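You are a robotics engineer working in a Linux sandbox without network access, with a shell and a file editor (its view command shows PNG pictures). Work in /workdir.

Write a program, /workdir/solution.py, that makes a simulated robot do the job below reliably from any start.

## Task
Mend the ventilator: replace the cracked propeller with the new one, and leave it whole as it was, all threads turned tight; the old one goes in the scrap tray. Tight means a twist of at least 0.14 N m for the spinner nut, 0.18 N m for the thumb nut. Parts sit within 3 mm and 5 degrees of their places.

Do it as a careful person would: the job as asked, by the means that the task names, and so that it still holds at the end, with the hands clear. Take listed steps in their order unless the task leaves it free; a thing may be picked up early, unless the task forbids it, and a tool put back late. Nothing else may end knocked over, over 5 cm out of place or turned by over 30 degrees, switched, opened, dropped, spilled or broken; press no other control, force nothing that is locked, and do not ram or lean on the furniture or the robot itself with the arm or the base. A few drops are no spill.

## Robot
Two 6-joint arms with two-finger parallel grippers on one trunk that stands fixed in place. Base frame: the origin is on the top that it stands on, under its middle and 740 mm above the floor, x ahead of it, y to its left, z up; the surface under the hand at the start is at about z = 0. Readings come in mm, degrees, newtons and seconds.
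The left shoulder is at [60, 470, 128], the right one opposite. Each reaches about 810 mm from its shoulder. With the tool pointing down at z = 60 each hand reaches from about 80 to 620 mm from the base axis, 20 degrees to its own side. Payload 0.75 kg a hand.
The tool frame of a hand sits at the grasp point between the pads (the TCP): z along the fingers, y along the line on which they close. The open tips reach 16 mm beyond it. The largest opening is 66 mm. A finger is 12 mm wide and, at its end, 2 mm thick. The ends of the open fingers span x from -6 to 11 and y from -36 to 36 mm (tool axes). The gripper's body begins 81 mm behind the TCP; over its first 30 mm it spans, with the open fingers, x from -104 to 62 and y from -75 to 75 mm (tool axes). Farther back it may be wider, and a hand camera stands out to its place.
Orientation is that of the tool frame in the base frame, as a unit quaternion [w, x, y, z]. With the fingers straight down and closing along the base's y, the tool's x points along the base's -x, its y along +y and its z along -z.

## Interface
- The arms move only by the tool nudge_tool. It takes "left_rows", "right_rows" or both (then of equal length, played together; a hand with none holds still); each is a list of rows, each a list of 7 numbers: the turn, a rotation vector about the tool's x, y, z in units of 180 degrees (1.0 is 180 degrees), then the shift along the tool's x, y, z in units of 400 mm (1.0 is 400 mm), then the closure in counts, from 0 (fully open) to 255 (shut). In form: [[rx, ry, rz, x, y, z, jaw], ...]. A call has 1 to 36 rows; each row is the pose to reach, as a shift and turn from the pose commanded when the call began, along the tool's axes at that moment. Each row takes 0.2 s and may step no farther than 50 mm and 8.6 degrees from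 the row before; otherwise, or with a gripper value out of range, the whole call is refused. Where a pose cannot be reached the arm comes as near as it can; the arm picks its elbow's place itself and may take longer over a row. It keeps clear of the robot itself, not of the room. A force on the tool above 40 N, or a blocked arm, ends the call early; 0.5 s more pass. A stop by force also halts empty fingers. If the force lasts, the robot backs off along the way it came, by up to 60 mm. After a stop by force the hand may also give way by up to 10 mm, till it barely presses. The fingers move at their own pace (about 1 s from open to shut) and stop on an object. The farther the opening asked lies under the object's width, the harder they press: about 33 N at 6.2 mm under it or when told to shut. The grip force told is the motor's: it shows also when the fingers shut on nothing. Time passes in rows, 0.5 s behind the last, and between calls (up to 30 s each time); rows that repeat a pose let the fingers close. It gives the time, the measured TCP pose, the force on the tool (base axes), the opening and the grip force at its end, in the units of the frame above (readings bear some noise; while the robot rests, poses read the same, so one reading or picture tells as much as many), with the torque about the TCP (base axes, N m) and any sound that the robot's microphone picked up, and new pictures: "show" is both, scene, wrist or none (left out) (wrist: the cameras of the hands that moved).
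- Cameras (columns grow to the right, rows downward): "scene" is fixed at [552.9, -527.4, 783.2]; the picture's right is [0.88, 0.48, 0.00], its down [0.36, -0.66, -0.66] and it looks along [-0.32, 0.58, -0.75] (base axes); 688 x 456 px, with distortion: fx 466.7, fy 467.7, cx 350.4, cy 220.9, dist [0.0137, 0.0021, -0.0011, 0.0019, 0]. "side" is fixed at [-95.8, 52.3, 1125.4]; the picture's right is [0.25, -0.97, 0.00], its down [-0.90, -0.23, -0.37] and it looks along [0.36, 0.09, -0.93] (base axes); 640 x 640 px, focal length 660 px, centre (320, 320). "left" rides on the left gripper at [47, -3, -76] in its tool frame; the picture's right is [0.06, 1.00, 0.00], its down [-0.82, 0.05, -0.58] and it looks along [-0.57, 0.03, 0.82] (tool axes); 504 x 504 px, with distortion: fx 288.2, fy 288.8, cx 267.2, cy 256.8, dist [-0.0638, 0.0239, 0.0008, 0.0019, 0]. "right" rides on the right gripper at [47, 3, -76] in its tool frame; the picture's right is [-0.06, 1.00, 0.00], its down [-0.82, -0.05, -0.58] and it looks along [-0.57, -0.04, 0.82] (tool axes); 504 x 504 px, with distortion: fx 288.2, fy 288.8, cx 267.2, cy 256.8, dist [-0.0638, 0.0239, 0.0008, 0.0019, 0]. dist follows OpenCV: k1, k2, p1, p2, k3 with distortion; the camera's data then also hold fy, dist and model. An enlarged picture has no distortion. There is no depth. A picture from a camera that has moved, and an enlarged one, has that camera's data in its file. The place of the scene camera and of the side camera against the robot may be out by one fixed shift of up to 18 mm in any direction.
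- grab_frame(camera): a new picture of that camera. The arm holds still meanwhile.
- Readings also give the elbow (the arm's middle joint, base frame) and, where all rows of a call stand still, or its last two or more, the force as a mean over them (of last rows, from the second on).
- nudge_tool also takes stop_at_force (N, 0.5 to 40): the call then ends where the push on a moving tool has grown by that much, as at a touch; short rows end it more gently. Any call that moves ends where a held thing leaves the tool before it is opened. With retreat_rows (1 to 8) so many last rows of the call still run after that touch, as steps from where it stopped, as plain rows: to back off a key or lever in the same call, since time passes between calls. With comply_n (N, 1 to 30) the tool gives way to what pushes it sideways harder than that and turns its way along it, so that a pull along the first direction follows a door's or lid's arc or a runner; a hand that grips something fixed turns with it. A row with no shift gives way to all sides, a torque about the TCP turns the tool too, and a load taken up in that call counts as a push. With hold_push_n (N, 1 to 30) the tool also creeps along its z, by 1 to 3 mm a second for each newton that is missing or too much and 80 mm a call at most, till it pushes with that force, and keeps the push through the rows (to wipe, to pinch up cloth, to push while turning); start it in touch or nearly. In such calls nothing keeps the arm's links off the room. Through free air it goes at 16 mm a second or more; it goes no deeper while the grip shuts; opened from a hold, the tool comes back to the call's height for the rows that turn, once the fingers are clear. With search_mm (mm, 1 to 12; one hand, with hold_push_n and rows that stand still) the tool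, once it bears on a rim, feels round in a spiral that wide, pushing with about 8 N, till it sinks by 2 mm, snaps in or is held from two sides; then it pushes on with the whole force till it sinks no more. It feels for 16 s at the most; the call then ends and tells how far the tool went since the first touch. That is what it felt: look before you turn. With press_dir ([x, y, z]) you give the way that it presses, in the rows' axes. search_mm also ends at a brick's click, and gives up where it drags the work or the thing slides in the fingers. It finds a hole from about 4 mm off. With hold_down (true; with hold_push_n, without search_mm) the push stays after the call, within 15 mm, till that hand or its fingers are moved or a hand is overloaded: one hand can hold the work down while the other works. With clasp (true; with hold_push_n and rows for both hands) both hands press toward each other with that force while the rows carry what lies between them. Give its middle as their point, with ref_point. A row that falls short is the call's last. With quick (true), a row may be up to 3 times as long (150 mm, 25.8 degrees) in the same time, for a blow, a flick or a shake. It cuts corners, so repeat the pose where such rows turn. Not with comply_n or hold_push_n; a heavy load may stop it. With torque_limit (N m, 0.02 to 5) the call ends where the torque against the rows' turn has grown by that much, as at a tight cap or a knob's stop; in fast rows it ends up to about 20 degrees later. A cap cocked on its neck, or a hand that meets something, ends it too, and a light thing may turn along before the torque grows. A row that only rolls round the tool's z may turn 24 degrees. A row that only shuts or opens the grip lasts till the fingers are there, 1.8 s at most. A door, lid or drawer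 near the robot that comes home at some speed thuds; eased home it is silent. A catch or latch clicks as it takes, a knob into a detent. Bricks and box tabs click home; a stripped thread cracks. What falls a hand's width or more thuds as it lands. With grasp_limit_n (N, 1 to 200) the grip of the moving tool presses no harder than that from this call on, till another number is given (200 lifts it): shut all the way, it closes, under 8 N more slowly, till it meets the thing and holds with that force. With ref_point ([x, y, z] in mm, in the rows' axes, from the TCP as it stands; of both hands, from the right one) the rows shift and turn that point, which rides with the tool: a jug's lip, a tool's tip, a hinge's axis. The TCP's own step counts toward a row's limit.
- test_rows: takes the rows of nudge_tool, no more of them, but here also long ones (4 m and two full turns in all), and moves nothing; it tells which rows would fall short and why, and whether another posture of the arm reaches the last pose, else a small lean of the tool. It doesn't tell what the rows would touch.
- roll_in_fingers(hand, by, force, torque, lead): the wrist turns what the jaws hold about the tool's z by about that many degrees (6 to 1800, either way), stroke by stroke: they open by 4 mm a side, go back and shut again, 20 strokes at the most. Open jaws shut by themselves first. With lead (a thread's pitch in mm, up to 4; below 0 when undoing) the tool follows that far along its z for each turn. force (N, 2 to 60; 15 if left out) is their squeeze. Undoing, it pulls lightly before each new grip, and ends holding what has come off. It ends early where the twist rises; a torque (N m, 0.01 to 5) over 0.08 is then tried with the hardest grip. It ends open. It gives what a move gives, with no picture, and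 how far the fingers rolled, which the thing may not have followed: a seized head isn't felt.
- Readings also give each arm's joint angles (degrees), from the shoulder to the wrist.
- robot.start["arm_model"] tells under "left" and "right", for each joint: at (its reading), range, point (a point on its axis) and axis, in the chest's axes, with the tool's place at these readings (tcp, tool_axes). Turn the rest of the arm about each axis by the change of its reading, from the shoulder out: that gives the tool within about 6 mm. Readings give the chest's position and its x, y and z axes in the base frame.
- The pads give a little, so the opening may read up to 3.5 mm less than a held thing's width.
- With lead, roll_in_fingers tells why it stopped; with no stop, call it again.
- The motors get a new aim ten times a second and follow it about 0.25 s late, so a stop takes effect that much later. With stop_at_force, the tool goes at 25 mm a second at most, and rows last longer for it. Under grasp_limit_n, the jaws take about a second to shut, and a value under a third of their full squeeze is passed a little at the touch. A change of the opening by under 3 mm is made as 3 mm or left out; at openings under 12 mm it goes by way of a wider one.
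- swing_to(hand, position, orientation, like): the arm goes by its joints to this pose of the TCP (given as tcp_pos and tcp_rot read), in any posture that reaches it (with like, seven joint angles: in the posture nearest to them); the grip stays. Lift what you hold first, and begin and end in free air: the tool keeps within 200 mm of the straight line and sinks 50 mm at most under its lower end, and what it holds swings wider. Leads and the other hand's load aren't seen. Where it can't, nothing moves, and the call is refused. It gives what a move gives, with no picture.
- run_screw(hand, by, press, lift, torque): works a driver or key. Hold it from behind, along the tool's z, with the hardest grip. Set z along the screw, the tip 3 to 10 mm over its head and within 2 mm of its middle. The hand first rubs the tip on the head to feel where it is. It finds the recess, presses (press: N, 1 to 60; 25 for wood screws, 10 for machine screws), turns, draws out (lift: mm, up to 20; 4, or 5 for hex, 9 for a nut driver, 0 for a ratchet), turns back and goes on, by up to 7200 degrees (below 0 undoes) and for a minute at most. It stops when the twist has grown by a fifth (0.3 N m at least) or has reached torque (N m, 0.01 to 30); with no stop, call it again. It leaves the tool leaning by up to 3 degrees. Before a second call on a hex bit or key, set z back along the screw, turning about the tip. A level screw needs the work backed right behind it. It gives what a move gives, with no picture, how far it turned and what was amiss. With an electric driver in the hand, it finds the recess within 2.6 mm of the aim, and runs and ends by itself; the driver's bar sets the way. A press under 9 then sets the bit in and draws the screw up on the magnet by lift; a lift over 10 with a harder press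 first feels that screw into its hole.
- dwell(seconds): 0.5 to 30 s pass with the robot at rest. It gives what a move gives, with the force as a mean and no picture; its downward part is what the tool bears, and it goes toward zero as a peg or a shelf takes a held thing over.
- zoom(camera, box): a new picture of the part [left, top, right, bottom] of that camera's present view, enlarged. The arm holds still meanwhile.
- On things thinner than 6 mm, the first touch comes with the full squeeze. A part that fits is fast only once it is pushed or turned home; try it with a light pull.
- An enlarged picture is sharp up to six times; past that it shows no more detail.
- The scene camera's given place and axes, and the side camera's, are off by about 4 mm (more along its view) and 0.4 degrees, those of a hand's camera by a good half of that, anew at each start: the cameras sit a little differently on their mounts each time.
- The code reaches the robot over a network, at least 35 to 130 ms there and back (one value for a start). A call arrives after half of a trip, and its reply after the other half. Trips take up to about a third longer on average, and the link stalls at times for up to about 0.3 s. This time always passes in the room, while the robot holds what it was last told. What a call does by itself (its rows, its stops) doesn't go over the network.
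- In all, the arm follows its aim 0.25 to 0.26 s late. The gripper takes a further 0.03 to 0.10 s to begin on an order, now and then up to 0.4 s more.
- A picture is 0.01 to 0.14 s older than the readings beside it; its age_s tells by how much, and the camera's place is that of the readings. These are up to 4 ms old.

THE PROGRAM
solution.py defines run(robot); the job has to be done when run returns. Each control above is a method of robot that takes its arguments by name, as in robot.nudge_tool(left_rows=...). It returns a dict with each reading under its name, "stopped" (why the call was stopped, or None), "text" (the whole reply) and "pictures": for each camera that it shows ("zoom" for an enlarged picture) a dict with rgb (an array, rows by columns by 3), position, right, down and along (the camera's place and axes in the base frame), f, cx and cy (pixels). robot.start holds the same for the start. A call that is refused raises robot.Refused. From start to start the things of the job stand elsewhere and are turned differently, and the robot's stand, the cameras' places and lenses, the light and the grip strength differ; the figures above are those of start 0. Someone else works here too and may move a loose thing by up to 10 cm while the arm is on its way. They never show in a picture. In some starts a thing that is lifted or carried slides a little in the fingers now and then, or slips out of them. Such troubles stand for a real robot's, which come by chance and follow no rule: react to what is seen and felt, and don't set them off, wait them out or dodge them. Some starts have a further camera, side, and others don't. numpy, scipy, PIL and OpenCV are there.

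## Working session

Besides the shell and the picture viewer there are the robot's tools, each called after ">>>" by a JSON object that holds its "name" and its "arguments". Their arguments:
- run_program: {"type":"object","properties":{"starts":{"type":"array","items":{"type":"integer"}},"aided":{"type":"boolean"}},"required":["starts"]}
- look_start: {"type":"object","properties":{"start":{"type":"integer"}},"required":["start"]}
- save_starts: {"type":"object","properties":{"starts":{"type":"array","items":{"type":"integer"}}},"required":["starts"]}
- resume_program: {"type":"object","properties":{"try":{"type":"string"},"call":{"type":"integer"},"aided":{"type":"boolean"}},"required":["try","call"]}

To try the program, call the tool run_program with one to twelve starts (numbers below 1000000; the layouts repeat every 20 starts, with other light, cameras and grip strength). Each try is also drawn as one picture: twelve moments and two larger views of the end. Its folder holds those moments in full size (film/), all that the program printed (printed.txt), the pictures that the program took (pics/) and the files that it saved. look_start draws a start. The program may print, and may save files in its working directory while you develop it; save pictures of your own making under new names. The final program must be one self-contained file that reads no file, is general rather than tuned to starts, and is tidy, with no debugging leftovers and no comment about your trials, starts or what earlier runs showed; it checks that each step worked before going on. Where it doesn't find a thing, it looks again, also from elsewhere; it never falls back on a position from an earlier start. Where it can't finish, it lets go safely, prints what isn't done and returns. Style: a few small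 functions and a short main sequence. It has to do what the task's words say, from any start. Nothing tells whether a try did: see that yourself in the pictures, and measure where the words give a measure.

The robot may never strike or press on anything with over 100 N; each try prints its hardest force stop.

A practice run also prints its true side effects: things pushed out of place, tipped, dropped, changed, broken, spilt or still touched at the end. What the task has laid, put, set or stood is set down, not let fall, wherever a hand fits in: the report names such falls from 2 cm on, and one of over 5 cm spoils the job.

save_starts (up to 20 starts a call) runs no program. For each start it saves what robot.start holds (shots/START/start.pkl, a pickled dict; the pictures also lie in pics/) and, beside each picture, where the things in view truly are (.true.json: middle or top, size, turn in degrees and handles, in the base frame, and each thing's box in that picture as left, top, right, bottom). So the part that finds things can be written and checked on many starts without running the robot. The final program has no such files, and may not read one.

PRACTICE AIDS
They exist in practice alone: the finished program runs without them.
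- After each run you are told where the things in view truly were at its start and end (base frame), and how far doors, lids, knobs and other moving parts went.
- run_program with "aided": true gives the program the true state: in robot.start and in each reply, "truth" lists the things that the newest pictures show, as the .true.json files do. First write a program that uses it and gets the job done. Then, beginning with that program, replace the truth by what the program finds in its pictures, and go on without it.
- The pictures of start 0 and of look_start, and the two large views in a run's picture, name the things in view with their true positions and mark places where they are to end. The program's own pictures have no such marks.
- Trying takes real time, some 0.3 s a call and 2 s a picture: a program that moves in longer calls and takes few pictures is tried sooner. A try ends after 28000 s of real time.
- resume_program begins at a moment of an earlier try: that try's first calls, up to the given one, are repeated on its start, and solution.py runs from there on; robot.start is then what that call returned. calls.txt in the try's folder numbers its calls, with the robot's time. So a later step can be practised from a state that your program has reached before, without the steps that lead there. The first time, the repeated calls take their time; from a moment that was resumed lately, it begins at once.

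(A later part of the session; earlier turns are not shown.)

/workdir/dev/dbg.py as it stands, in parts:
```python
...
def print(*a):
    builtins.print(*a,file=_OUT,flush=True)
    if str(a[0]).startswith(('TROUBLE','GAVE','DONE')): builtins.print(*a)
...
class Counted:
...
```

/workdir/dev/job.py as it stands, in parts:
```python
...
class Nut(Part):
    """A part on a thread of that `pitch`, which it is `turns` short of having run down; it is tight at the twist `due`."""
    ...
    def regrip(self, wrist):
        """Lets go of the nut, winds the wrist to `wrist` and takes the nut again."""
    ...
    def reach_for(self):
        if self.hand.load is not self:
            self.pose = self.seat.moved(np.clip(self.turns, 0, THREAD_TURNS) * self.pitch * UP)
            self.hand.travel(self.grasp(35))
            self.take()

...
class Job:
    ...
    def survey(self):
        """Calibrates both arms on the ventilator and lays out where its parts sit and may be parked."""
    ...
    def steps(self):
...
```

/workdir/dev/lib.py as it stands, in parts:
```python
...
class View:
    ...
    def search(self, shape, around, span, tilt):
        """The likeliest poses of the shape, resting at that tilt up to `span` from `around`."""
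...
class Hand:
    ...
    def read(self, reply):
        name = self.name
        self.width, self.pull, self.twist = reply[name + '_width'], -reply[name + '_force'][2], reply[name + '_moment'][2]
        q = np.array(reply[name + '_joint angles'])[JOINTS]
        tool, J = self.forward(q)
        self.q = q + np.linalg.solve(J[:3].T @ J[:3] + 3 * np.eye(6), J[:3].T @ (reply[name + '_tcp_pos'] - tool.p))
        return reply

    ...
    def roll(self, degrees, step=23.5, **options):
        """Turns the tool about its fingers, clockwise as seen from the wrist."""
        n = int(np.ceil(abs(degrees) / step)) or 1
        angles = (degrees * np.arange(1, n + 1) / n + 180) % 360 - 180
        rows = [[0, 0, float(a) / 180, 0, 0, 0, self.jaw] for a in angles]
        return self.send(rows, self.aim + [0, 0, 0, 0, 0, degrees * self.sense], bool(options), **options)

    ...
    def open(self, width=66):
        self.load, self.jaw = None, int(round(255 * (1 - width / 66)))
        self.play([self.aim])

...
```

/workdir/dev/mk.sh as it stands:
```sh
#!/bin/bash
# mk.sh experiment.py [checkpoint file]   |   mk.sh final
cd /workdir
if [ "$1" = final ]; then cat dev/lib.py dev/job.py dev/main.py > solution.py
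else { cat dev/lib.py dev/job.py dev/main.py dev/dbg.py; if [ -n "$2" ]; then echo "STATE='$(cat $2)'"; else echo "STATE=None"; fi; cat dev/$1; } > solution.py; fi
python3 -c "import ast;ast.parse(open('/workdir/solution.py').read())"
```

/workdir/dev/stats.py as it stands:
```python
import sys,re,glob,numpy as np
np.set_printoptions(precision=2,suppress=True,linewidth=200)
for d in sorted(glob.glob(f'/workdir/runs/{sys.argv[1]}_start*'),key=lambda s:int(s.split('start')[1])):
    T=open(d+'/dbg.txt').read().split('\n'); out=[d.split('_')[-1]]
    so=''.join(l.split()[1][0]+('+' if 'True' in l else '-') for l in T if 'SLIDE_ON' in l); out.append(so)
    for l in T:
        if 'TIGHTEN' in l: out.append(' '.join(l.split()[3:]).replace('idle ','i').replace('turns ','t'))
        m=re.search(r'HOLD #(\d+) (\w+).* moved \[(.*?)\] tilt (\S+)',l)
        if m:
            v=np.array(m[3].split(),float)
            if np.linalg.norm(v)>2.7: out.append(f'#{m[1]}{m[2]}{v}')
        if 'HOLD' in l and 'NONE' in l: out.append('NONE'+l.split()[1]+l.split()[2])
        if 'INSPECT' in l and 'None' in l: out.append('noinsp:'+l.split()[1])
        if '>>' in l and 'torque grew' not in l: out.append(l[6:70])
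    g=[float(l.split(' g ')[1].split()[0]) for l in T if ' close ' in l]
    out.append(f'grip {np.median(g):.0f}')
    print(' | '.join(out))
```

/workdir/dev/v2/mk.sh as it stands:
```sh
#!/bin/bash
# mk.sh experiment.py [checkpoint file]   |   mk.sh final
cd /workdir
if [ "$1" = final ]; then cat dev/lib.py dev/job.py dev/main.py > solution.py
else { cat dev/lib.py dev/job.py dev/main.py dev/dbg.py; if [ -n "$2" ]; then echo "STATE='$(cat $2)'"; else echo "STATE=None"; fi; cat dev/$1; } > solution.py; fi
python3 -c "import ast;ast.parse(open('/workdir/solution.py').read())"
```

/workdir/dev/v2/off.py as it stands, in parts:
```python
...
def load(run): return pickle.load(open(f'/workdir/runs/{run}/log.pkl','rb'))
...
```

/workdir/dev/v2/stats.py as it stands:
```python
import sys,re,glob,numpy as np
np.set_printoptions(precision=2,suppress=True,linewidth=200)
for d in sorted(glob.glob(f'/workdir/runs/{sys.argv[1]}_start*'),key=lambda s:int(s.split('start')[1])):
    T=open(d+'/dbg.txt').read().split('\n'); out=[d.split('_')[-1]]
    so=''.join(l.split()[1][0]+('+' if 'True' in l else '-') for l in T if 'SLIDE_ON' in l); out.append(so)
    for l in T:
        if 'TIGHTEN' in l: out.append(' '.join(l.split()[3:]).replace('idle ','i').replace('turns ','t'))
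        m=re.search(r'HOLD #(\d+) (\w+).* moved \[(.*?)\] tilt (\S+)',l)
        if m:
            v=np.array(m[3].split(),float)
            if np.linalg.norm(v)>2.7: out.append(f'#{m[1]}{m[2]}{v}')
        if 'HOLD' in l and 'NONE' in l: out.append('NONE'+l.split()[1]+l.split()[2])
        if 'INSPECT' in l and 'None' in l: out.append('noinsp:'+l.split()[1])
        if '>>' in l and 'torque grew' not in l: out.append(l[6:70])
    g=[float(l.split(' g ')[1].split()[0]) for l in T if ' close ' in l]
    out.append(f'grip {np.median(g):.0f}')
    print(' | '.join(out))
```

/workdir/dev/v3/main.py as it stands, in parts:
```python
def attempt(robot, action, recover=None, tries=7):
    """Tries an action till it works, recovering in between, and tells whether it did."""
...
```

>>> {"name": "run_program", "arguments": {"starts": [240,241,242,243,244,245,246,247,248,249,250,251]}}

```text
start 240: the program ran to its end; ended at 771 s after 426 calls; force stops 0; side effects: none; picture: runs/057_start240/film.png
truly, at the start (base frame, mm): propeller middle [184.0, -102.0, 16.0], turned 41.0 degrees; louvre panel middle [307.0, 100.0, 105.0], turned -90.0 degrees; spinner nut middle [320.0, 100.0, 83.0], turned -90.0 degrees; thumb nut middle [213.0, 100.0, 100.0], turned -90.0 degrees; cracked propeller middle [321.0, 100.0, 54.0], turned -90.0 degrees; scrap tray top [420.0, -150.0, 4.0], turned -90.0 degrees; scrap tray middle [420.0, -150.0, 15.0], turned -90.0 degrees; fan leaflet middle [528.0, 476.0, 133.0], turned -94.0 degrees
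truly, at the end (base frame, mm): propeller middle [319.0, 102.0, 54.0], turned 35.0 degrees; louvre panel middle [307.0, 99.0, 105.0], turned -90.0 degrees; spinner nut middle [320.0, 100.0, 83.0], turned -62.0 degrees; thumb nut middle [213.0, 100.0, 100.0], turned -111.0 degrees; cracked propeller middle [422.0, -146.0, 20.0], turned -113.0 degrees; scrap tray top [420.0, -150.0, 4.0], turned -90.0 degrees; scrap tray middle [420.0, -150.0, 15.0], turned -90.0 degrees; fan leaflet middle [528.0, 476.0, 133.0], turned -94.0 degrees
DONE 771.1

start 241: the program ran to its end; ended at 794 s after 435 calls; force stops 0; side effects: none; picture: runs/057_start241/film.png
truly, at the start (base frame, mm): propeller middle [175.0, -70.0, 16.0], turned 162.0 degrees; louvre panel middle [407.0, 100.0, 105.0], turned -90.0 degrees; spinner nut middle [420.0, 100.0, 83.0], turned -90.0 degrees; thumb nut middle [313.0, 100.0, 100.0], turned -90.0 degrees; cracked propeller middle [421.0, 100.0, 54.0], turned -90.0 degrees; scrap tray top [520.0, -150.0, 4.0], turned -90.0 degrees; scrap tray middle [520.0, -150.0, 15.0], turned -90.0 degrees
truly, at the end (base frame, mm): propeller middle [418.0, 99.0, 54.0], turned 145.0 degrees; louvre panel middle [407.0, 101.0, 105.0], turned -90.0 degrees; spinner nut middle [420.0, 100.0, 83.0], turned -79.0 degrees; thumb nut middle [313.0, 100.0, 100.0], turned -110.0 degrees; cracked propeller middle [520.0, -143.0, 20.0], turned -111.0 degrees; scrap tray top [520.0, -150.0, 4.0], turned -90.0 degrees; scrap tray middle [520.0, -150.0, 15.0], turned -90.0 degrees
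DONE 793.9

start 242: the program ran to its end; ended at 780 s after 433 calls; force stops 0; side effects: none; picture: runs/057_start242/film.png
truly, at the start (base frame, mm): propeller middle [174.0, -109.0, 16.0], turned 121.0 degrees; louvre panel middle [357.0, 100.0, 105.0], turned -90.0 degrees; spinner nut middle [370.0, 100.0, 83.0], turned -90.0 degrees; thumb nut middle [263.0, 100.0, 100.0], turned -90.0 degrees; cracked propeller middle [371.0, 100.0, 54.0], turned -90.0 degrees; scrap tray top [470.0, -150.0, 4.0], turned -90.0 degrees; scrap tray middle [470.0, -150.0, 15.0], turned -90.0 degrees
truly, at the end (base frame, mm): propeller middle [369.0, 100.0, 54.0], turned 109.0 degrees; louvre panel middle [358.0, 99.0, 105.0], turned -90.0 degrees; spinner nut middle [370.0, 100.0, 83.0], turned -62.0 degrees; thumb nut middle [263.0, 100.0, 100.0], turned -92.0 degrees; cracked propeller middle [472.0, -151.0, 20.0], turned -113.0 degrees; scrap tray top [470.0, -150.0, 4.0], turned -90.0 degrees; scrap tray middle [470.0, -150.0, 15.0], turned -90.0 degrees
DONE 780.4

start 243: the program ran to its end; ended at 761 s after 425 calls; force stops 0; side effects: none; picture: runs/057_start243/film.png
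truly, at the start (base frame, mm): propeller middle [181.0, -140.0, 16.0], turned 112.0 degrees; louvre panel middle [357.0, 100.0, 105.0], turned -90.0 degrees; spinner nut middle [370.0, 100.0, 83.0], turned -90.0 degrees; thumb nut middle [263.0, 100.0, 100.0], turned -90.0 degrees; cracked propeller middle [371.0, 100.0, 54.0], turned -90.0 degrees; scrap tray top [470.0, -150.0, 4.0], turned -90.0 degrees; scrap tray middle [470.0, -150.0, 15.0], turned -90.0 degrees; fan leaflet middle [634.0, 333.0, 133.0], turned -92.0 degrees
truly, at the end (base frame, mm): propeller middle [369.0, 101.0, 54.0], turned 105.0 degrees; louvre panel middle [357.0, 100.0, 105.0], turned -90.0 degrees; spinner nut middle [370.0, 100.0, 83.0], turned -61.0 degrees; thumb nut middle [263.0, 100.0, 100.0], turned -94.0 degrees; cracked propeller middle [474.0, -149.0, 20.0], turned -113.0 degrees; scrap tray top [470.0, -150.0, 4.0], turned -90.0 degrees; scrap tray middle [470.0, -150.0, 15.0], turned -90.0 degrees
DONE 760.8

start 244: the program ran to its end; ended at 733 s after 421 calls; force stops 0; side effects: none; picture: runs/057_start244/film.png
truly, at the start (base frame, mm): propeller middle [121.0, -186.0, 16.0], turned -105.0 degrees; louvre panel middle [207.0, 50.0, 105.0], turned -90.0 degrees; spinner nut middle [220.0, 50.0, 83.0], turned -90.0 degrees; thumb nut middle [113.0, 50.0, 100.0], turned -90.0 degrees; cracked propeller middle [221.0, 50.0, 54.0], turned -90.0 degrees; scrap tray top [320.0, -200.0, 4.0], turned -90.0 degrees; scrap tray middle [320.0, -200.0, 15.0], turned -90.0 degrees; fan leaflet middle [456.0, 418.0, 133.0], turned -106.0 degrees
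truly, at the end (base frame, mm): propeller middle [221.0, 48.0, 54.0], turned -118.0 degrees; louvre panel middle [207.0, 50.0, 105.0], turned -90.0 degrees; spinner nut middle [220.0, 50.0, 83.0], turned -27.0 degrees; thumb nut middle [113.0, 50.0, 100.0], turned -59.0 degrees; cracked propeller middle [322.0, -199.0, 20.0], turned -117.0 degrees; scrap tray top [320.0, -200.0, 4.0], turned -90.0 degrees; scrap tray middle [320.0, -200.0, 15.0], turned -90.0 degrees; fan leaflet middle [456.0, 418.0, 133.0], turned -106.0 degrees
DONE 732.7

start 245: the program ran to its end; ended at 865 s after 484 calls; force stops 0; side effects: none; picture: runs/057_start245/film.png
truly, at the start (base frame, mm): propeller middle [71.0, -181.0, 16.0], turned 35.0 degrees; louvre panel middle [257.0, 50.0, 105.0], turned -90.0 degrees; spinner nut middle [270.0, 50.0, 83.0], turned -90.0 degrees; thumb nut middle [163.0, 50.0, 100.0], turned -90.0 degrees; cracked propeller middle [271.0, 50.0, 54.0], turned -90.0 degrees; scrap tray top [370.0, -200.0, 4.0], turned -90.0 degrees; scrap tray middle [370.0, -200.0, 15.0], turned -90.0 degrees; fan leaflet middle [484.0, 399.0, 133.0], turned -104.0 degrees
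truly, at the end (base frame, mm): propeller middle [270.0, 51.0, 54.0], turned 14.0 degrees; louvre panel middle [257.0, 51.0, 105.0], turned -90.0 degrees; spinner nut middle [270.0, 50.0, 83.0], turned -2.0 degrees; thumb nut middle [163.0, 50.0, 100.0], turned 33.0 degrees; cracked propeller middle [371.0, -199.0, 20.0], turned -117.0 degrees; scrap tray top [370.0, -200.0, 4.0], turned -90.0 degrees; scrap tray middle [370.0, -200.0, 15.0], turned -90.0 degrees; fan leaflet middle [484.0, 399.0, 133.0], turned -104.0 degrees
DONE 865.0

start 246: the program ran to its end; ended at 834 s after 455 calls; force stops 0; side effects: none; picture: runs/057_start246/film.png
truly, at the start (base frame, mm): propeller middle [125.0, -180.0, 16.0], turned -140.0 degrees; louvre panel middle [257.0, 100.0, 105.0], turned -90.0 degrees; spinner nut middle [270.0, 100.0, 83.0], turned -90.0 degrees; thumb nut middle [163.0, 100.0, 100.0], turned -90.0 degrees; cracked propeller middle [271.0, 100.0, 54.0], turned -90.0 degrees; scrap tray top [370.0, -150.0, 4.0], turned -90.0 degrees; scrap tray middle [370.0, -150.0, 15.0], turned -90.0 degrees; fan leaflet middle [439.0, 457.0, 133.0], turned -77.0 degrees
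truly, at the end (base frame, mm): propeller middle [270.0, 99.0, 54.0], turned -145.0 degrees; louvre panel middle [257.0, 101.0, 105.0], turned -90.0 degrees; spinner nut middle [270.0, 100.0, 83.0], turned -43.0 degrees; thumb nut middle [163.0, 100.0, 100.0], turned -96.0 degrees; cracked propeller middle [371.0, -149.0, 20.0], turned -109.0 degrees; scrap tray top [370.0, -150.0, 4.0], turned -90.0 degrees; scrap tray middle [370.0, -150.0, 15.0], turned -90.0 degrees; fan leaflet middle [439.0, 457.0, 133.0], turned -77.0 degrees
TROUBLE the new propeller slipped out of the fingers
DONE 833.4

start 247: the program ran to its end; ended at 771 s after 424 calls; force stops 0; side effects: none; picture: runs/057_start247/film.png
truly, at the start (base frame, mm): propeller middle [161.0, -123.0, 16.0], turned -152.0 degrees; louvre panel middle [357.0, 100.0, 105.0], turned -90.0 degrees; spinner nut middle [370.0, 100.0, 83.0], turned -90.0 degrees; thumb nut middle [263.0, 100.0, 100.0], turned -90.0 degrees; cracked propeller middle [371.0, 100.0, 54.0], turned -90.0 degrees; scrap tray top [470.0, -150.0, 4.0], turned -90.0 degrees; scrap tray middle [470.0, -150.0, 15.0], turned -90.0 degrees
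truly, at the end (base frame, mm): propeller middle [370.0, 99.0, 54.0], turned -163.0 degrees; louvre panel middle [357.0, 100.0, 105.0], turned -90.0 degrees; spinner nut middle [370.0, 100.0, 83.0], turned -71.0 degrees; thumb nut middle [263.0, 100.0, 100.0], turned -93.0 degrees; cracked propeller middle [472.0, -146.0, 20.0], turned -107.0 degrees; scrap tray top [470.0, -150.0, 4.0], turned -90.0 degrees; scrap tray middle [470.0, -150.0, 15.0], turned -90.0 degrees
DONE 771.2

start 248: the program ran to its end; ended at 790 s after 446 calls; force stops 0; side effects: none; picture: runs/057_start248/film.png
truly, at the start (base frame, mm): propeller middle [207.0, -90.0, 16.0], turned 56.0 degrees; louvre panel middle [407.0, 50.0, 105.0], turned -90.0 degrees; spinner nut middle [420.0, 50.0, 83.0], turned -90.0 degrees; thumb nut middle [313.0, 50.0, 100.0], turned -90.0 degrees; cracked propeller middle [421.0, 50.0, 54.0], turned -90.0 degrees; scrap tray top [520.0, -200.0, 4.0], turned -90.0 degrees; scrap tray middle [520.0, -200.0, 15.0], turned -90.0 degrees; fan leaflet middle [673.0, 243.0, 133.0], turned -81.0 degrees
truly, at the end (base frame, mm): propeller middle [420.0, 51.0, 54.0], turned 43.0 degrees; louvre panel middle [408.0, 49.0, 105.0], turned -90.0 degrees; spinner nut middle [420.0, 50.0, 83.0], turned -161.0 degrees; thumb nut middle [313.0, 50.0, 100.0], turned -90.0 degrees; cracked propeller middle [521.0, -199.0, 20.0], turned -113.0 degrees; scrap tray top [520.0, -200.0, 4.0], turned -90.0 degrees; scrap tray middle [520.0, -200.0, 15.0], turned -90.0 degrees
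DONE 790.0

start 249: the program ran to its end; ended at 763 s after 424 calls; force stops 0; side effects: none; picture: runs/057_start249/film.png
truly, at the start (base frame, mm): propeller middle [86.0, -179.0, 16.0], turned -112.0 degrees; louvre panel middle [207.0, 50.0, 105.0], turned -90.0 degrees; spinner nut middle [220.0, 50.0, 83.0], turned -90.0 degrees; thumb nut middle [113.0, 50.0, 100.0], turned -90.0 degrees; cracked propeller middle [221.0, 50.0, 54.0], turned -90.0 degrees; scrap tray top [320.0, -200.0, 4.0], turned -90.0 degrees; scrap tray middle [320.0, -200.0, 15.0], turned -90.0 degrees; fan leaflet middle [476.0, 256.0, 133.0], turned -91.0 degrees
truly, at the end (base frame, mm): propeller middle [221.0, 50.0, 54.0], turned -121.0 degrees; louvre panel middle [207.0, 50.0, 105.0], turned -90.0 degrees; spinner nut middle [220.0, 50.0, 83.0], turned -54.0 degrees; thumb nut middle [113.0, 50.0, 100.0], turned -58.0 degrees; cracked propeller middle [323.0, -199.0, 20.0], turned -117.0 degrees; scrap tray top [320.0, -200.0, 4.0], turned -90.0 degrees; scrap tray middle [320.0, -200.0, 15.0], turned -90.0 degrees; fan leaflet middle [476.0, 256.0, 133.0], turned -91.0 degrees
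DONE 763.1

start 250: the program ran to its end; ended at 776 s after 438 calls; force stops 0; side effects: none; picture: runs/057_start250/film.png
truly, at the start (base frame, mm): propeller middle [174.0, -65.0, 16.0], turned 84.0 degrees; louvre panel middle [407.0, 50.0, 105.0], turned -90.0 degrees; spinner nut middle [420.0, 50.0, 83.0], turned -90.0 degrees; thumb nut middle [313.0, 50.0, 100.0], turned -90.0 degrees; cracked propeller middle [421.0, 50.0, 54.0], turned -90.0 degrees; scrap tray top [520.0, -200.0, 4.0], turned -90.0 degrees; scrap tray middle [520.0, -200.0, 15.0], turned -90.0 degrees
truly, at the end (base frame, mm): propeller middle [419.0, 52.0, 54.0], turned 57.0 degrees; louvre panel middle [407.0, 50.0, 105.0], turned -90.0 degrees; spinner nut middle [420.0, 50.0, 83.0], turned -71.0 degrees; thumb nut middle [313.0, 50.0, 100.0], turned -92.0 degrees; cracked propeller middle [522.0, -199.0, 20.0], turned -114.0 degrees; scrap tray top [520.0, -200.0, 4.0], turned -90.0 degrees; scrap tray middle [520.0, -200.0, 15.0], turned -90.0 degrees
DONE 776.4

start 251: the program ran to its end; ended at 779 s after 430 calls; force stops 0; side effects: none; picture: runs/057_start251/film.png
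truly, at the start (base frame, mm): propeller middle [168.0, -111.0, 16.0], turned -20.0 degrees; louvre panel middle [357.0, 100.0, 105.0], turned -90.0 degrees; spinner nut middle [370.0, 100.0, 83.0], turned -90.0 degrees; thumb nut middle [263.0, 100.0, 100.0], turned -90.0 degrees; cracked propeller middle [371.0, 100.0, 54.0], turned -90.0 degrees; scrap tray top [470.0, -150.0, 4.0], turned -90.0 degrees; scrap tray middle [470.0, -150.0, 15.0], turned -90.0 degrees
truly, at the end (base frame, mm): propeller middle [371.0, 101.0, 54.0], turned -32.0 degrees; louvre panel middle [358.0, 101.0, 105.0], turned -90.0 degrees; spinner nut middle [370.0, 100.0, 83.0], turned -72.0 degrees; thumb nut middle [263.0, 100.0, 100.0], turned -79.0 degrees; cracked propeller middle [474.0, -150.0, 20.0], turned -108.0 degrees; scrap tray top [470.0, -150.0, 4.0], turned -90.0 degrees; scrap tray middle [470.0, -150.0, 15.0], turned -90.0 degrees
DONE 779.2
```

```bash
cd /workdir; python3 dev/stats.py 057; ls runs/057_start245; cat runs/057_start245/printed.txt | head
```

```text
start240 | n+s+l+t+ | True i0.01 t0.04 | NONE#43louvre | True i0.035 t-0.18 | grip 32
start241 | n+s+l+t+ | True i0.03 t-0.02 | True i0.04 t-0.15 | grip 33
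start242 | n+s+l+t+ | True i0.04 t0.03 | True i0.03 t-0.11 | grip 33
start243 | n+s+l+t+ | True i0.03 t0.03 | True i0.05 t-0.11 | grip 29
start244 | n+s+l+t+ | #18louvre[ 4.83  0.   -0.64] | NONE#19spinner | True i0.03 t0.02 | True i0.03 t-0.11 | grip 33
start245 | n+s+l+t+ | True i0.05 t-0.01 | NONE#49louvre | True i0.04 t-0.05 | grip 33
start246 | n+s+l+t+ | NONE#18louvre | heard: thud | stopped in row 7 (right hand): the held thing left the tool; the | noinsp:new | True i0.04 t0.03 | True i0.03 t-0.1 | grip 33
start247 | n+s+l+t+ | True i0.02 t0.03 | True i0.02 t-0.12 | grip 33
start248 | n+s+l+t+ | NONE#23cracked | True i0.05 t0.05 | NONE#44louvre | True i0.05 t-0.11 | grip 32
start249 | n+s+l+t+ | NONE#17louvre | #19louvre[ 0.45  0.64 -7.43] | True i0.04 t0.05 | True i0.03 t-0.1 | grip 33
start250 | n+s+l+t+ | #26cracked[-0.06  0.27 -5.37] | True i0.04 t0.02 | True i0.02 t-0.09 | grip 32
start251 | n+s+l+t+ | NONE#23cracked | NONE#24cracked | True i0.02 t0.01 | True i0.03 t-0.07 | grip 32
calls.txt
ck_0.txt
ck_1.txt
ck_2.txt
ck_3.txt
ck_4.txt
ck_5.txt
ck_6.txt
ck_7.txt
dbg.txt
film
film.png
log.pkl
pics
printed.txt
solution.py
DONE 865.0
```

```bash
cd /workdir; grep -n -B12 -A22 "TROUBLE" runs/057_start246/dbg.txt | cut -c1-220; echo; grep -n -B8 -A8 "NONE" runs/057_start251/dbg.txt | cut -c1-200 | head -60
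```

```text
161-  r move t=376.4 c197 to [ 124.54 -208.78  160.  ] miss [0.18 0.03 1.47] rot [-0.03 -0.53  0.1 ] F [1.  1.4 0.4] w 65.5 
162-  r move t=378.4 c198 to [ 124.54 -208.78  104.44] miss [-0.07 -0.19 -0.62] rot [ 0.17 -0.32  0.06] F [-0.1  2.4 -0.2] w 65.5 
163-   find #28 NEW_PROPELLER [ 130.76 -184.81   -0.35] rot [-0.06 -0.11 32.47] moved [ 0.14 -0.69 -0.35] hits 211 0.98
164-  r move t=380.7 c200 to [ 128.04 -195.53   66.74] miss [1.66 0.42 1.02] rot [ 0.06 -0.2  -0.15] F [0.3 0.8 0.6] w 65.5 
165-   find #29 NEW_PROPELLER [ 130.89 -184.97   -0.06] rot [-0.09 -0.09 32.43] moved [ 0.13 -0.16  0.3 ] hits 185 0.93
166-  r move t=384.5 c203 to [ 130.76 -185.25   39.03] miss [ 0.68 -1.   -0.95] rot [-0.25  0.06  0.01] F [-1.1 -0.9 -1. ] w 52.5 
167-  r trim c206 miss [-0.1   0.21 -0.37]
168-  r close new propeller w 35.5 g 32.5 held [14.07  0.24 36.29]
169-  r move t=392.1 c208 to [ 130.95 -184.92   68.87] miss [-0.51 -0.47 -1.26] rot [-0.26 -0.    0.26] F [ 0.7  1.4 -1.8] w 35.5 
170-  HOLD #30 new propeller moved [0.22 0.24 0.24] tilt 0.2 at [ 130.6  -185.38   28.93] 
171-   >> heard: thud
172-   >> stopped in row 7 (right hand): the held thing left the tool; the commanded pose is now the measured one
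173:TROUBLE the new propeller slipped out of the fingers
174-CHECKPOINT 4_0t call 210
175-  r move t=399.2 c214 to [ 128.17 -186.97  167.22] miss [-1.2   0.15 -0.17] rot [ 0.    0.4  -0.09] F [ 0.5 -2.7 -1.5] w 57.4 
176-  r move t=404.4 c216 to [278.63  79.57 160.  ] miss [ 0.49  0.59 -8.02] rot [-0.92  0.78  0.01] F [2.9 6.1 2.3] w 65.5 
177-  r move t=406.2 c217 to [278.63  79.57 109.88] miss [-0.85  0.28 -4.16] rot [-0.38  0.57 -0.03] F [-1.  -1.5 -0.5] w 65.5 
178-   find #32 NEW_PROPELLER NONE
179-  r move t=408.6 c219 to [275.32  71.24 133.22] miss [  0.45  -0.16 -12.95] rot [-1.26  0.47 -0.14] F [ 3.4  5.9 -0.5] w 65.5 
180-   find #33 NEW_PROPELLER NONE
181-  INSPECT new propeller None
182-  r move t=412.0 c222 to [275.78  71.09 160.  ] miss [-0.46 -0.29 -6.18] rot [-0.52  0.32 -0.01] F [2.6 5.5 0.5] w 65.5 
183-  r move t=416.3 c223 to [ 122.59 -216.89  200.  ] miss [-1.76 -0.23  1.77] rot [0.98 0.02 0.23] F [-0.2  0.7 -0.6] w 65.5 
184-   find #34 NEW_PROPELLER [ 130.88 -186.3    -0.43] rot [  0.04  -0.08 107.64] moved [ 1.11  1.46 -0.43] hits 232 0.99
185-  r move t=419.3 c225 to [ 124.74 -210.95  160.  ] miss [ 0.93 -0.68  1.88] rot [ 0.54 -0.39 -0.09] F [1.5 1.3 0.3] w 65.5 
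186-  r move t=421.4 c226 to [ 124.74 -210.95  104.44] miss [-0.43  1.06  2.85] rot [ 0.6  -0.03  0.28] F [ 0.5 -0.7  0. ] w 65.5 
187-   find #35 NEW_PROPELLER [ 131.21 -186.49   -0.2 ] rot [ -0.21   0.01 179.61] moved [ 0.33 -0.19 -0.2 ] hits 208 0.99
188-  r move t=423.6 c228 to [ 128.45 -197.22   66.89] miss [ 0.48 -0.55  0.79] rot [-0.09 -0.04 -0.15] F [ 0.  -2.6 -1.6] w 65.5 
189-   find #36 NEW_PROPELLER [ 131.31 -186.63   -0.22] rot [   0.03   -0.11 -108.47] moved [ 0.1  -0.14 -0.01] hits 181 0.91
190-  r move t=427.3 c231 to [ 131.2  -186.91   38.87] miss [-0.94  0.18  0.21] rot [-0.05  0.08  0.19] F [-0.8 -1.2 -1.2] w 52.5 
191-  r trim c232 miss [0.07 0.13 0.52]
192-  r close new propeller w 35.5 g 32.7 held [14.18  0.33 36.98]
193-  r move t=431.7 c234 to [ 131.53 -186.74   69.39] miss [ 0.47 -1.5  -2.78] rot [-0.61  0.04 -0.28] F [ 0.2 -0.8 -1.3] w 35.5 
194-  HOLD #37 new propeller moved [ 0.3  -0.04  0.28] tilt 0.5 at [ 132.06 -188.6    27.28] 
195-  r move t=434.5 c236 to [ 132.01 -188.24  167.33] miss [ 0.04 -0.94 -1.46] rot [-0.3   0.08 -0.13] F [0.7 0.2 0. ] w 35.5 

143-  r move t=321.6 c171 to [364.54  78.54 160.  ] miss [-0.34 -1.76  0.95] rot [-0.31 -0.36  0.2 ] F [-4.2 -7.1 -1.4] w 66.0 
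144-  r move t=323.6 c172 to [364.54  78.54 106.15] miss [ 0.43  0.44 -3.31] rot [-0.3   0.23 -0.06] F [-1.7 -3.9 -0.9] w 66.0 
145-   find #22 OLD_PROPELLER [374.95  97.45  38.16] rot [-0.12  0.14 11.35] moved [-0.06  0.05  0.16] hits 112 0.59
146-  INSPECT cracked propeller [-0.06  0.05  0.16] tilt 0.2 hits 112 0.59
147-  r move t=327.5 c175 to [373.79  95.32  76.95] miss [ 1.33  1.57 -0.59] rot [-0.29 -0.02  0.01] F [3.2 4.8 1.2] w 53.0 
148-  r trim c179 miss [-0.49  0.01 -2.65]
149-  r close cracked propeller w 35.6 g 31.7 held [18.43 -0.69 32.48]
150-  r move t=337.3 c181 to [373.54  96.08 135.3 ] miss [ -0.32  -0.18 -19.6 ] rot [-1.22  0.85 -0.1 ] F [-0.2  0.5 -3.9] w 35.5 
151:  HOLD #23 cracked propeller NONE 
152-  r move t=339.5 c183 to [373.21  95.9  165.3 ] miss [ 0.36 -0.31  3.3 ] rot [ 0.01 -0.17 -0.07] F [ 0.1 -1.6 -0.6] w 35.5 
153-  r move t=343.1 c184 to [ 471.5  -154.31  165.3 ] miss [-3.34  0.7  -1.29] rot [0.45 0.21 0.15] F [-0.1  0.  -2.7] w 35.5 
154-  r move t=345.2 c185 to [ 471.5  -154.31   76.3 ] miss [ 0.07 -0.15  7.18] rot [ 0.4  -0.36  0.22] F [ 0.4 -1.  -0.7] w 35.5 
155:  HOLD #24 cracked propeller NONE 
156-  r move t=348.8 c187 to [ 471.5  -154.31   37.3 ] miss [2.35 0.87 3.53] rot [ 0.64 -0.45 -0.35] F [ 0.  -0.8  6.9] w 35.5 PRESS
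157-  r move t=352.6 c190 to [ 473.97 -153.31   75.83] miss [-1.53  0.3  -4.26] rot [ 0.12  0.71 -0.03] F [ 4.1  3.9 -0.5] w 52.5 
158-  r move t=355.8 c192 to [ 473.4  -153.81  160.  ] miss [ 0.51 -1.07 -2.26] rot [-0.01  0.12 -0.52] F [ 1.   0.6 -0.2] w 65.5 
159-  r move t=358.6 c193 to [ 449.63 -171.79  230.  ] miss [ 2.85 -2.21  3.49] rot [ 0.01 -0.43 -0.5 ] F [0.7 0.4 0.7] w 65.5 
160-   find #25 TRAY [ 473.26 -153.54   -1.65] rot [-0.13  0.15 -0.15] moved [-0.19  0.01 -1.65] hits 104 0.95
161-  r move t=361.1 c195 to [ 452.25 -170.49  200.  ] miss [ 0.53  0.25 -2.94] rot [-0.25 -0.14 -0.17] F [-3.5 -2.9 -3. ] w 65.5 
162-   find #26 OLD_PROPELLER [ 476.79 -152.93    5.02] rot [ 0.11  0.15 65.13] moved [ 0.7  -0.65  1.02] hits 187 0.80
163-STEP 4 fit the new propeller
```

View /workdir/runs/057_start246/film.png

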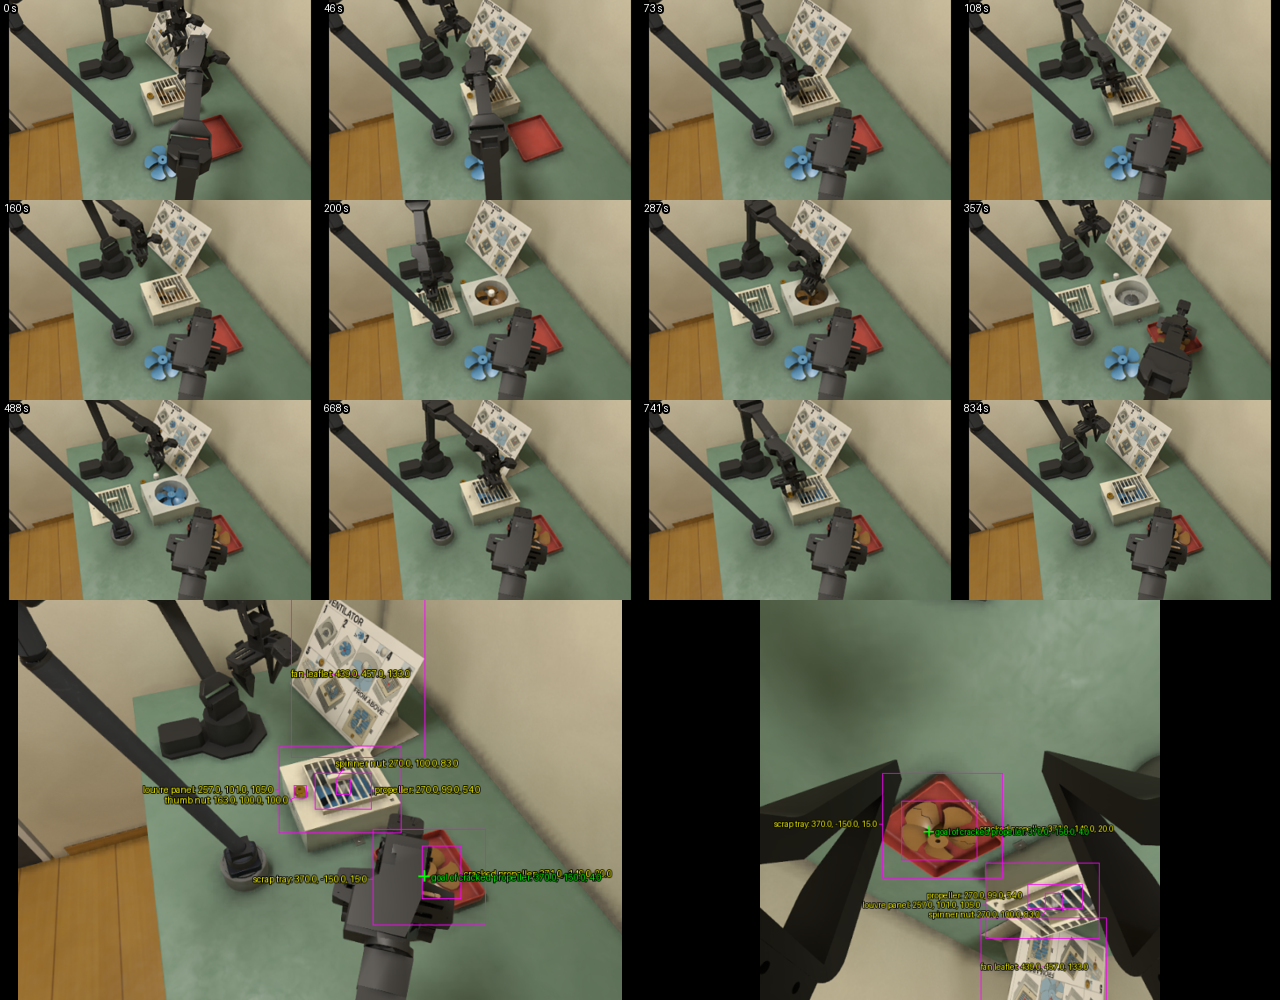

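```bash
cd /workdir; cat > dev/moved.py <<'E'
import sys,re,glob,numpy as np
for d in sorted(glob.glob('/workdir/runs/05[3-9]_start*')+glob.glob('/workdir/runs/06*_start*')):
    try: T=open(d+'/dbg.txt').read().split('\n')
    except: continue
    seen={}; out=[]
    for l in T:
        if l.startswith('STEP'): step=l.split()[1]
        m=re.search(r'find #(\d+) (\w+) (\[(.*?)\] rot .* moved \[(.*?)\]|NONE)',l)
        if not m or 'step' not in dir(): continue
        if m[3]=='NONE': out.append(f'{m[2]}#{m[1]}:NONE'); continue
        p=np.array(m[4].split(),float); mv=np.array(m[5].split(),float)
        n=m[2]
        if n in seen or n not in ('NEW_PROPELLER','TRAY'):
            if np.hypot(*mv[:2])>10 and int(m[1])>12: out.append(f'{n}#{m[1]}:{mv[:2].round()}')
        seen[n]=p
    if out: print(d.split('/')[-1],' '.join(out))
    del step
E
python3 dev/moved.py
```

```text
053_start200 NEW_PROPELLER#32:NONE NEW_PROPELLER#33:NONE
053_start204 NEW_PROPELLER#29:NONE NEW_PROPELLER#30:[-74.  36.]
053_start206 NEW_PROPELLER#29:NONE NEW_PROPELLER#30:[ 47. -21.]
053_start208 SPINNER#35:NONE SPINNER#36:[ 65. -46.]
053_start210 PANEL#44:NONE PANEL#46:NONE PANEL#48:NONE PANEL#50:NONE PANEL#52:NONE
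054_start213 PANEL#44:NONE PANEL#45:NONE PANEL#51:NONE PANEL#52:NONE
054_start216 THUMB_NUT#48:NONE THUMB_NUT#49:[-41. -38.]
054_start217 SPINNER#34:NONE SPINNER#35:[-46.  44.] THUMB_NUT#47:[ -2. -10.]
054_start219 PANEL#41:NONE PANEL#42:[-46.  57.]
054_start230 NEW_PROPELLER#28:NONE NEW_PROPELLER#29:[-66. -65.]
055_start220 NEW_PROPELLER#29:NONE NEW_PROPELLER#30:[-51. -10.]
055_start221 NEW_PROPELLER#29:NONE NEW_PROPELLER#30:[16. 59.]
055_start224 SPINNER#36:NONE SPINNER#37:[-11.  52.]
055_start229 PANEL#16:NONE
055_start232 PANEL#47:NONE PANEL#48:NONETraceback (most recent call last):
  File "/workdir/dev/moved.py", line 17, in <module>
    del step
        ^^^^
NameError: name 'step' is not defined
```

```bash
cd /workdir; python3 - <<'E'
import pickle
L=pickle.load(open('runs/052_start%s/log.pkl'%'0','rb')) if False else None
import glob,json
f=sorted(glob.glob('shots/0/**/*.true.json',recursive=True))
print(f)
print(open(f[0]).read()[:2500])
E
grep -n -A14 "torque grew" runs/057_start240/dbg.txt | cut -c1-170 | head -60
```

```text
['shots/0/pics/000_left.true.json', 'shots/0/pics/000_right.true.json', 'shots/0/pics/000_scene.true.json', 'shots/0/pics/000_side.true.json']
{"time_s": 0.0, "things": [{"name": "propeller", "centre": [184.0, -102.0, 16.0], "size": [145.0, 144.0, 32.0], "yaw": 41.0, "tilt": 0, "foot_top_z": [0.0, 32.0], "box": [-2, -14, 108, 84]}, {"name": "louvre panel", "centre": [307.0, 100.0, 105.0], "size": [204.0, 229.0, 40.0], "yaw": -90.0, "tilt": 0, "foot_top_z": [85.0, 125.0], "box": [99, 3, 359, 250]}, {"name": "spinner nut", "centre": [320.0, 100.0, 83.0], "size": [32.0, 32.0, 25.0], "yaw": -90.0, "tilt": 0, "foot_top_z": [70.0, 95.0], "box": [218, 147, 249, 180]}, {"name": "thumb nut", "centre": [213.0, 100.0, 100.0], "size": [27.0, 26.0,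 20.0], "yaw": -90.0, "tilt": 0, "foot_top_z": [90.0, 110.0], "box": [214, 22, 250, 64]}, {"name": "cracked propeller", "centre": [321.0, 100.0, 54.0], "size": [145.0, 144.0, 32.0], "yaw": -90.0, "tilt": 0, "foot_top_z": [38.0, 70.0], "box": [171, 90, 296, 214]}, {"name": "scrap tray", "top": [420.0, -150.0, 4.0], "size": [170.0, 170.0], "yaw": -90.0}, {"name": "scrap tray", "centre": [420.0, -150.0, 15.0], "size": [180.0, 180.0, 30.0], "yaw": -90.0, "tilt": 0, "foot_top_z": [0.0, 30.0], "box": [-2, 142, 128, 243]}]}
239:   >> stopped in row 32 (left hand): the torque grew by the amount asked; the commanded pose is now the measured one
240:  l roll 330 t=536.4 q6 -116.1 a-q 0.00 Mz -0.23 p [322.37 106.46  89.25] F [ 2.  -1.  -0.1] w 29.2 stopped in row 32 (left hand): the torque grew by the amount asked
241-  l roll 3 t=537.2 q6 -117.1 a-q -2.00 Mz 0.21 p [322.37 106.46  89.25] F [ 2.4 -3.9  1.4] w 29.2 
242-  l roll 3 t=538.0 q6 -119.9 a-q -2.20 Mz 0.25 p [322.37 106.47  89.23] F [ 2.4 -2.7  0.2] w 29.2 
243-  l roll 3 t=538.8 q6 -122.7 a-q -2.40 Mz 0.33 p [322.37 106.47  89.23] F [ 2.2 -4.1  1.7] w 29.2 
244-  TIGHTEN spinner nut True idle 0.01 turns 0.04
245-  l move t=542.5 c297 to [321.97 106.89 124.24] miss [-1.47  0.93 -6.01] rot [0.61 0.65 0.78] F [ 0.2 -1.3 -2.5] w 45.2 
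246-  l move t=545.5 c299 to [320.99 108.13 160.  ] miss [-0.91  0.92 -1.87] rot [0.05 0.24 0.4 ] F [ 2.2 -4.   0. ] w 66.0 
247-  l move t=549.3 c301 to [321.83 106.02 160.  ] miss [-0.19 -0.34 -1.27] rot [0.25 0.29 0.45] F [ 1.  -0.5 -0.9] w 66.0 
248-  l move t=551.1 c302 to [321.83 106.02 125.5 ] miss [-0.26 -0.2   2.62] rot [-0.09  0.04  0.26] F [-1.5  1.3 -2.1] w 66.0 
249-   fit #38 SPINNER [321.83 106.11  71.  ] rot [-0.   -0.    0.87] moved [-0.    0.09  1.  ] hits 62 0.93
250-   fit #38 SPINNER [321.83 106.11  71.  ] rot [-0.   -0.    0.87] moved [-0.    0.09 -2.  ] hits 62 0.93
251-   fit #38 SPINNER [321.83 106.11  70.99] rot [-0.   -0.    0.87] moved [-0.    0.09 -5.01] hits 63 0.94
252-  INSPECT spinner nut [-0.    0.09  0.99] tilt 0.0 hits 63 0.94
253-STEP 6 put the louvre panel back
254-CHECKPOINT 6 call 303
--
332:   >> stopped in row 3 (left hand): the torque grew by the amount asked; the commanded pose is now the measured one
333:  l roll 330 t=748.6 q6 149.1 a-q 0.00 Mz -0.14 p [214.83 103.65 112.6 ] F [ 0.4 -0.7 -0.4] w 25.2 stopped in row 3 (left hand): the torque grew by the amount asked; 
334-  l roll 3 t=749.4 q6 147.6 a-q -1.50 Mz 0.18 p [214.83 103.65 112.6 ] F [-2.   2.3  1. ] w 25.2 
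335-  l roll 3 t=750.2 q6 144.7 a-q -1.60 Mz 0.2 p [214.73 103.56 112.6 ] F [-0.5 -0.7 -0.3] w 25.2 
336-  l roll 3 t=751.0 q6 141.9 a-q -1.80 Mz 0.24 p [214.71 103.47 112.59] F [ 0.  -0.3 -0.4] w 25.2 
337-  l roll 3 t=751.8 q6 138.9 a-q -1.80 Mz 0.31 p [214.71 103.65 112.59] F [-1.3  1.6 -0.9] w 25.2 
338-  l roll 3 t=752.5 q6 136.2 a-q -2.10 Mz 0.31 p [214.59 103.38 112.48] F [ 0.1 -2.9  3.7] w 25.2 
339-  l roll 3 t=753.3 q6 133.5 a-q -2.40 Mz 0.42 p [214.59 103.38 112.48] F [ 0.5 -2.4  2.9] w 25.2 
340-  TIGHTEN thumb nut True idle 0.035 turns -0.18
341-  l move t=757.1 c419 to [214.6  103.47 147.48] miss [ 0.99  2.83 -4.68] rot [ 0.56  0.14 -0.44] F [-1.2  3.4 -3.3] w 40.5 
342-  l move t=759.9 c421 to [215.5  106.78 160.  ] miss [ 0.79 -0.55 -0.11] rot [ 0.04  0.1  -0.44] F [ 1.2 -3.5 -0.2] w 66.0 
343-  l move t=763.9 c422 to [214.84 104.39 160.  ] miss [-0.15  1.28  2.06] rot [-0.11 -0.05 -0.18] F [0.  0.2 0.1] w 66.0 
344-  l move t=765.5 c423 to [214.84 104.39 146.  ] miss [-0.75  3.13 -0.74] rot [ 0.06  0.01 -0.16] F [ 0.3  2.2 -2. ] w 66.0 
345-   fit #50 THUMB_NUT [214.84 104.51  89.7 ] rot [-0.    0.    0.87] moved [-0.    0.12 -0.3 ] hits 93 1.00
346-   fit #50 THUMB_NUT [214.84 104.51  89.7 ] rot [-0.    0.    0.87] moved [-0.    0.12 -3.3 ] hits 93 1.00
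347-   fit #50 THUMB_NUT [214.84 104.51  89.7 ] rot [-0.    0.    0.87] moved [-0.    0.12 -6.3 ] hits 93 1.00
```

```bash
cd /workdir; cat > dev/e25.py <<'E'
_take_off=Nut.take_off
def take_off(self):
    hand=self.hand
    self.reach_for(); self.regrip(0)
    tw=[]
    for k in range(22):
        hand.roll(-1.5); tw.append(hand.twist)
    builtins.print('BREAKAWAY',self.name,tw)
    self.turns+=33/360
    _take_off(self)
Nut.take_off=take_off
def run(robot):
    robot=Counted(robot)
    job=Job(robot); job.survey()
    S=job.steps()
    for name,part,step in S+S[:3]:
        attempt(robot,step,part.recover)
E
dev/mk.sh e25.py
```

```text
(no output)
```

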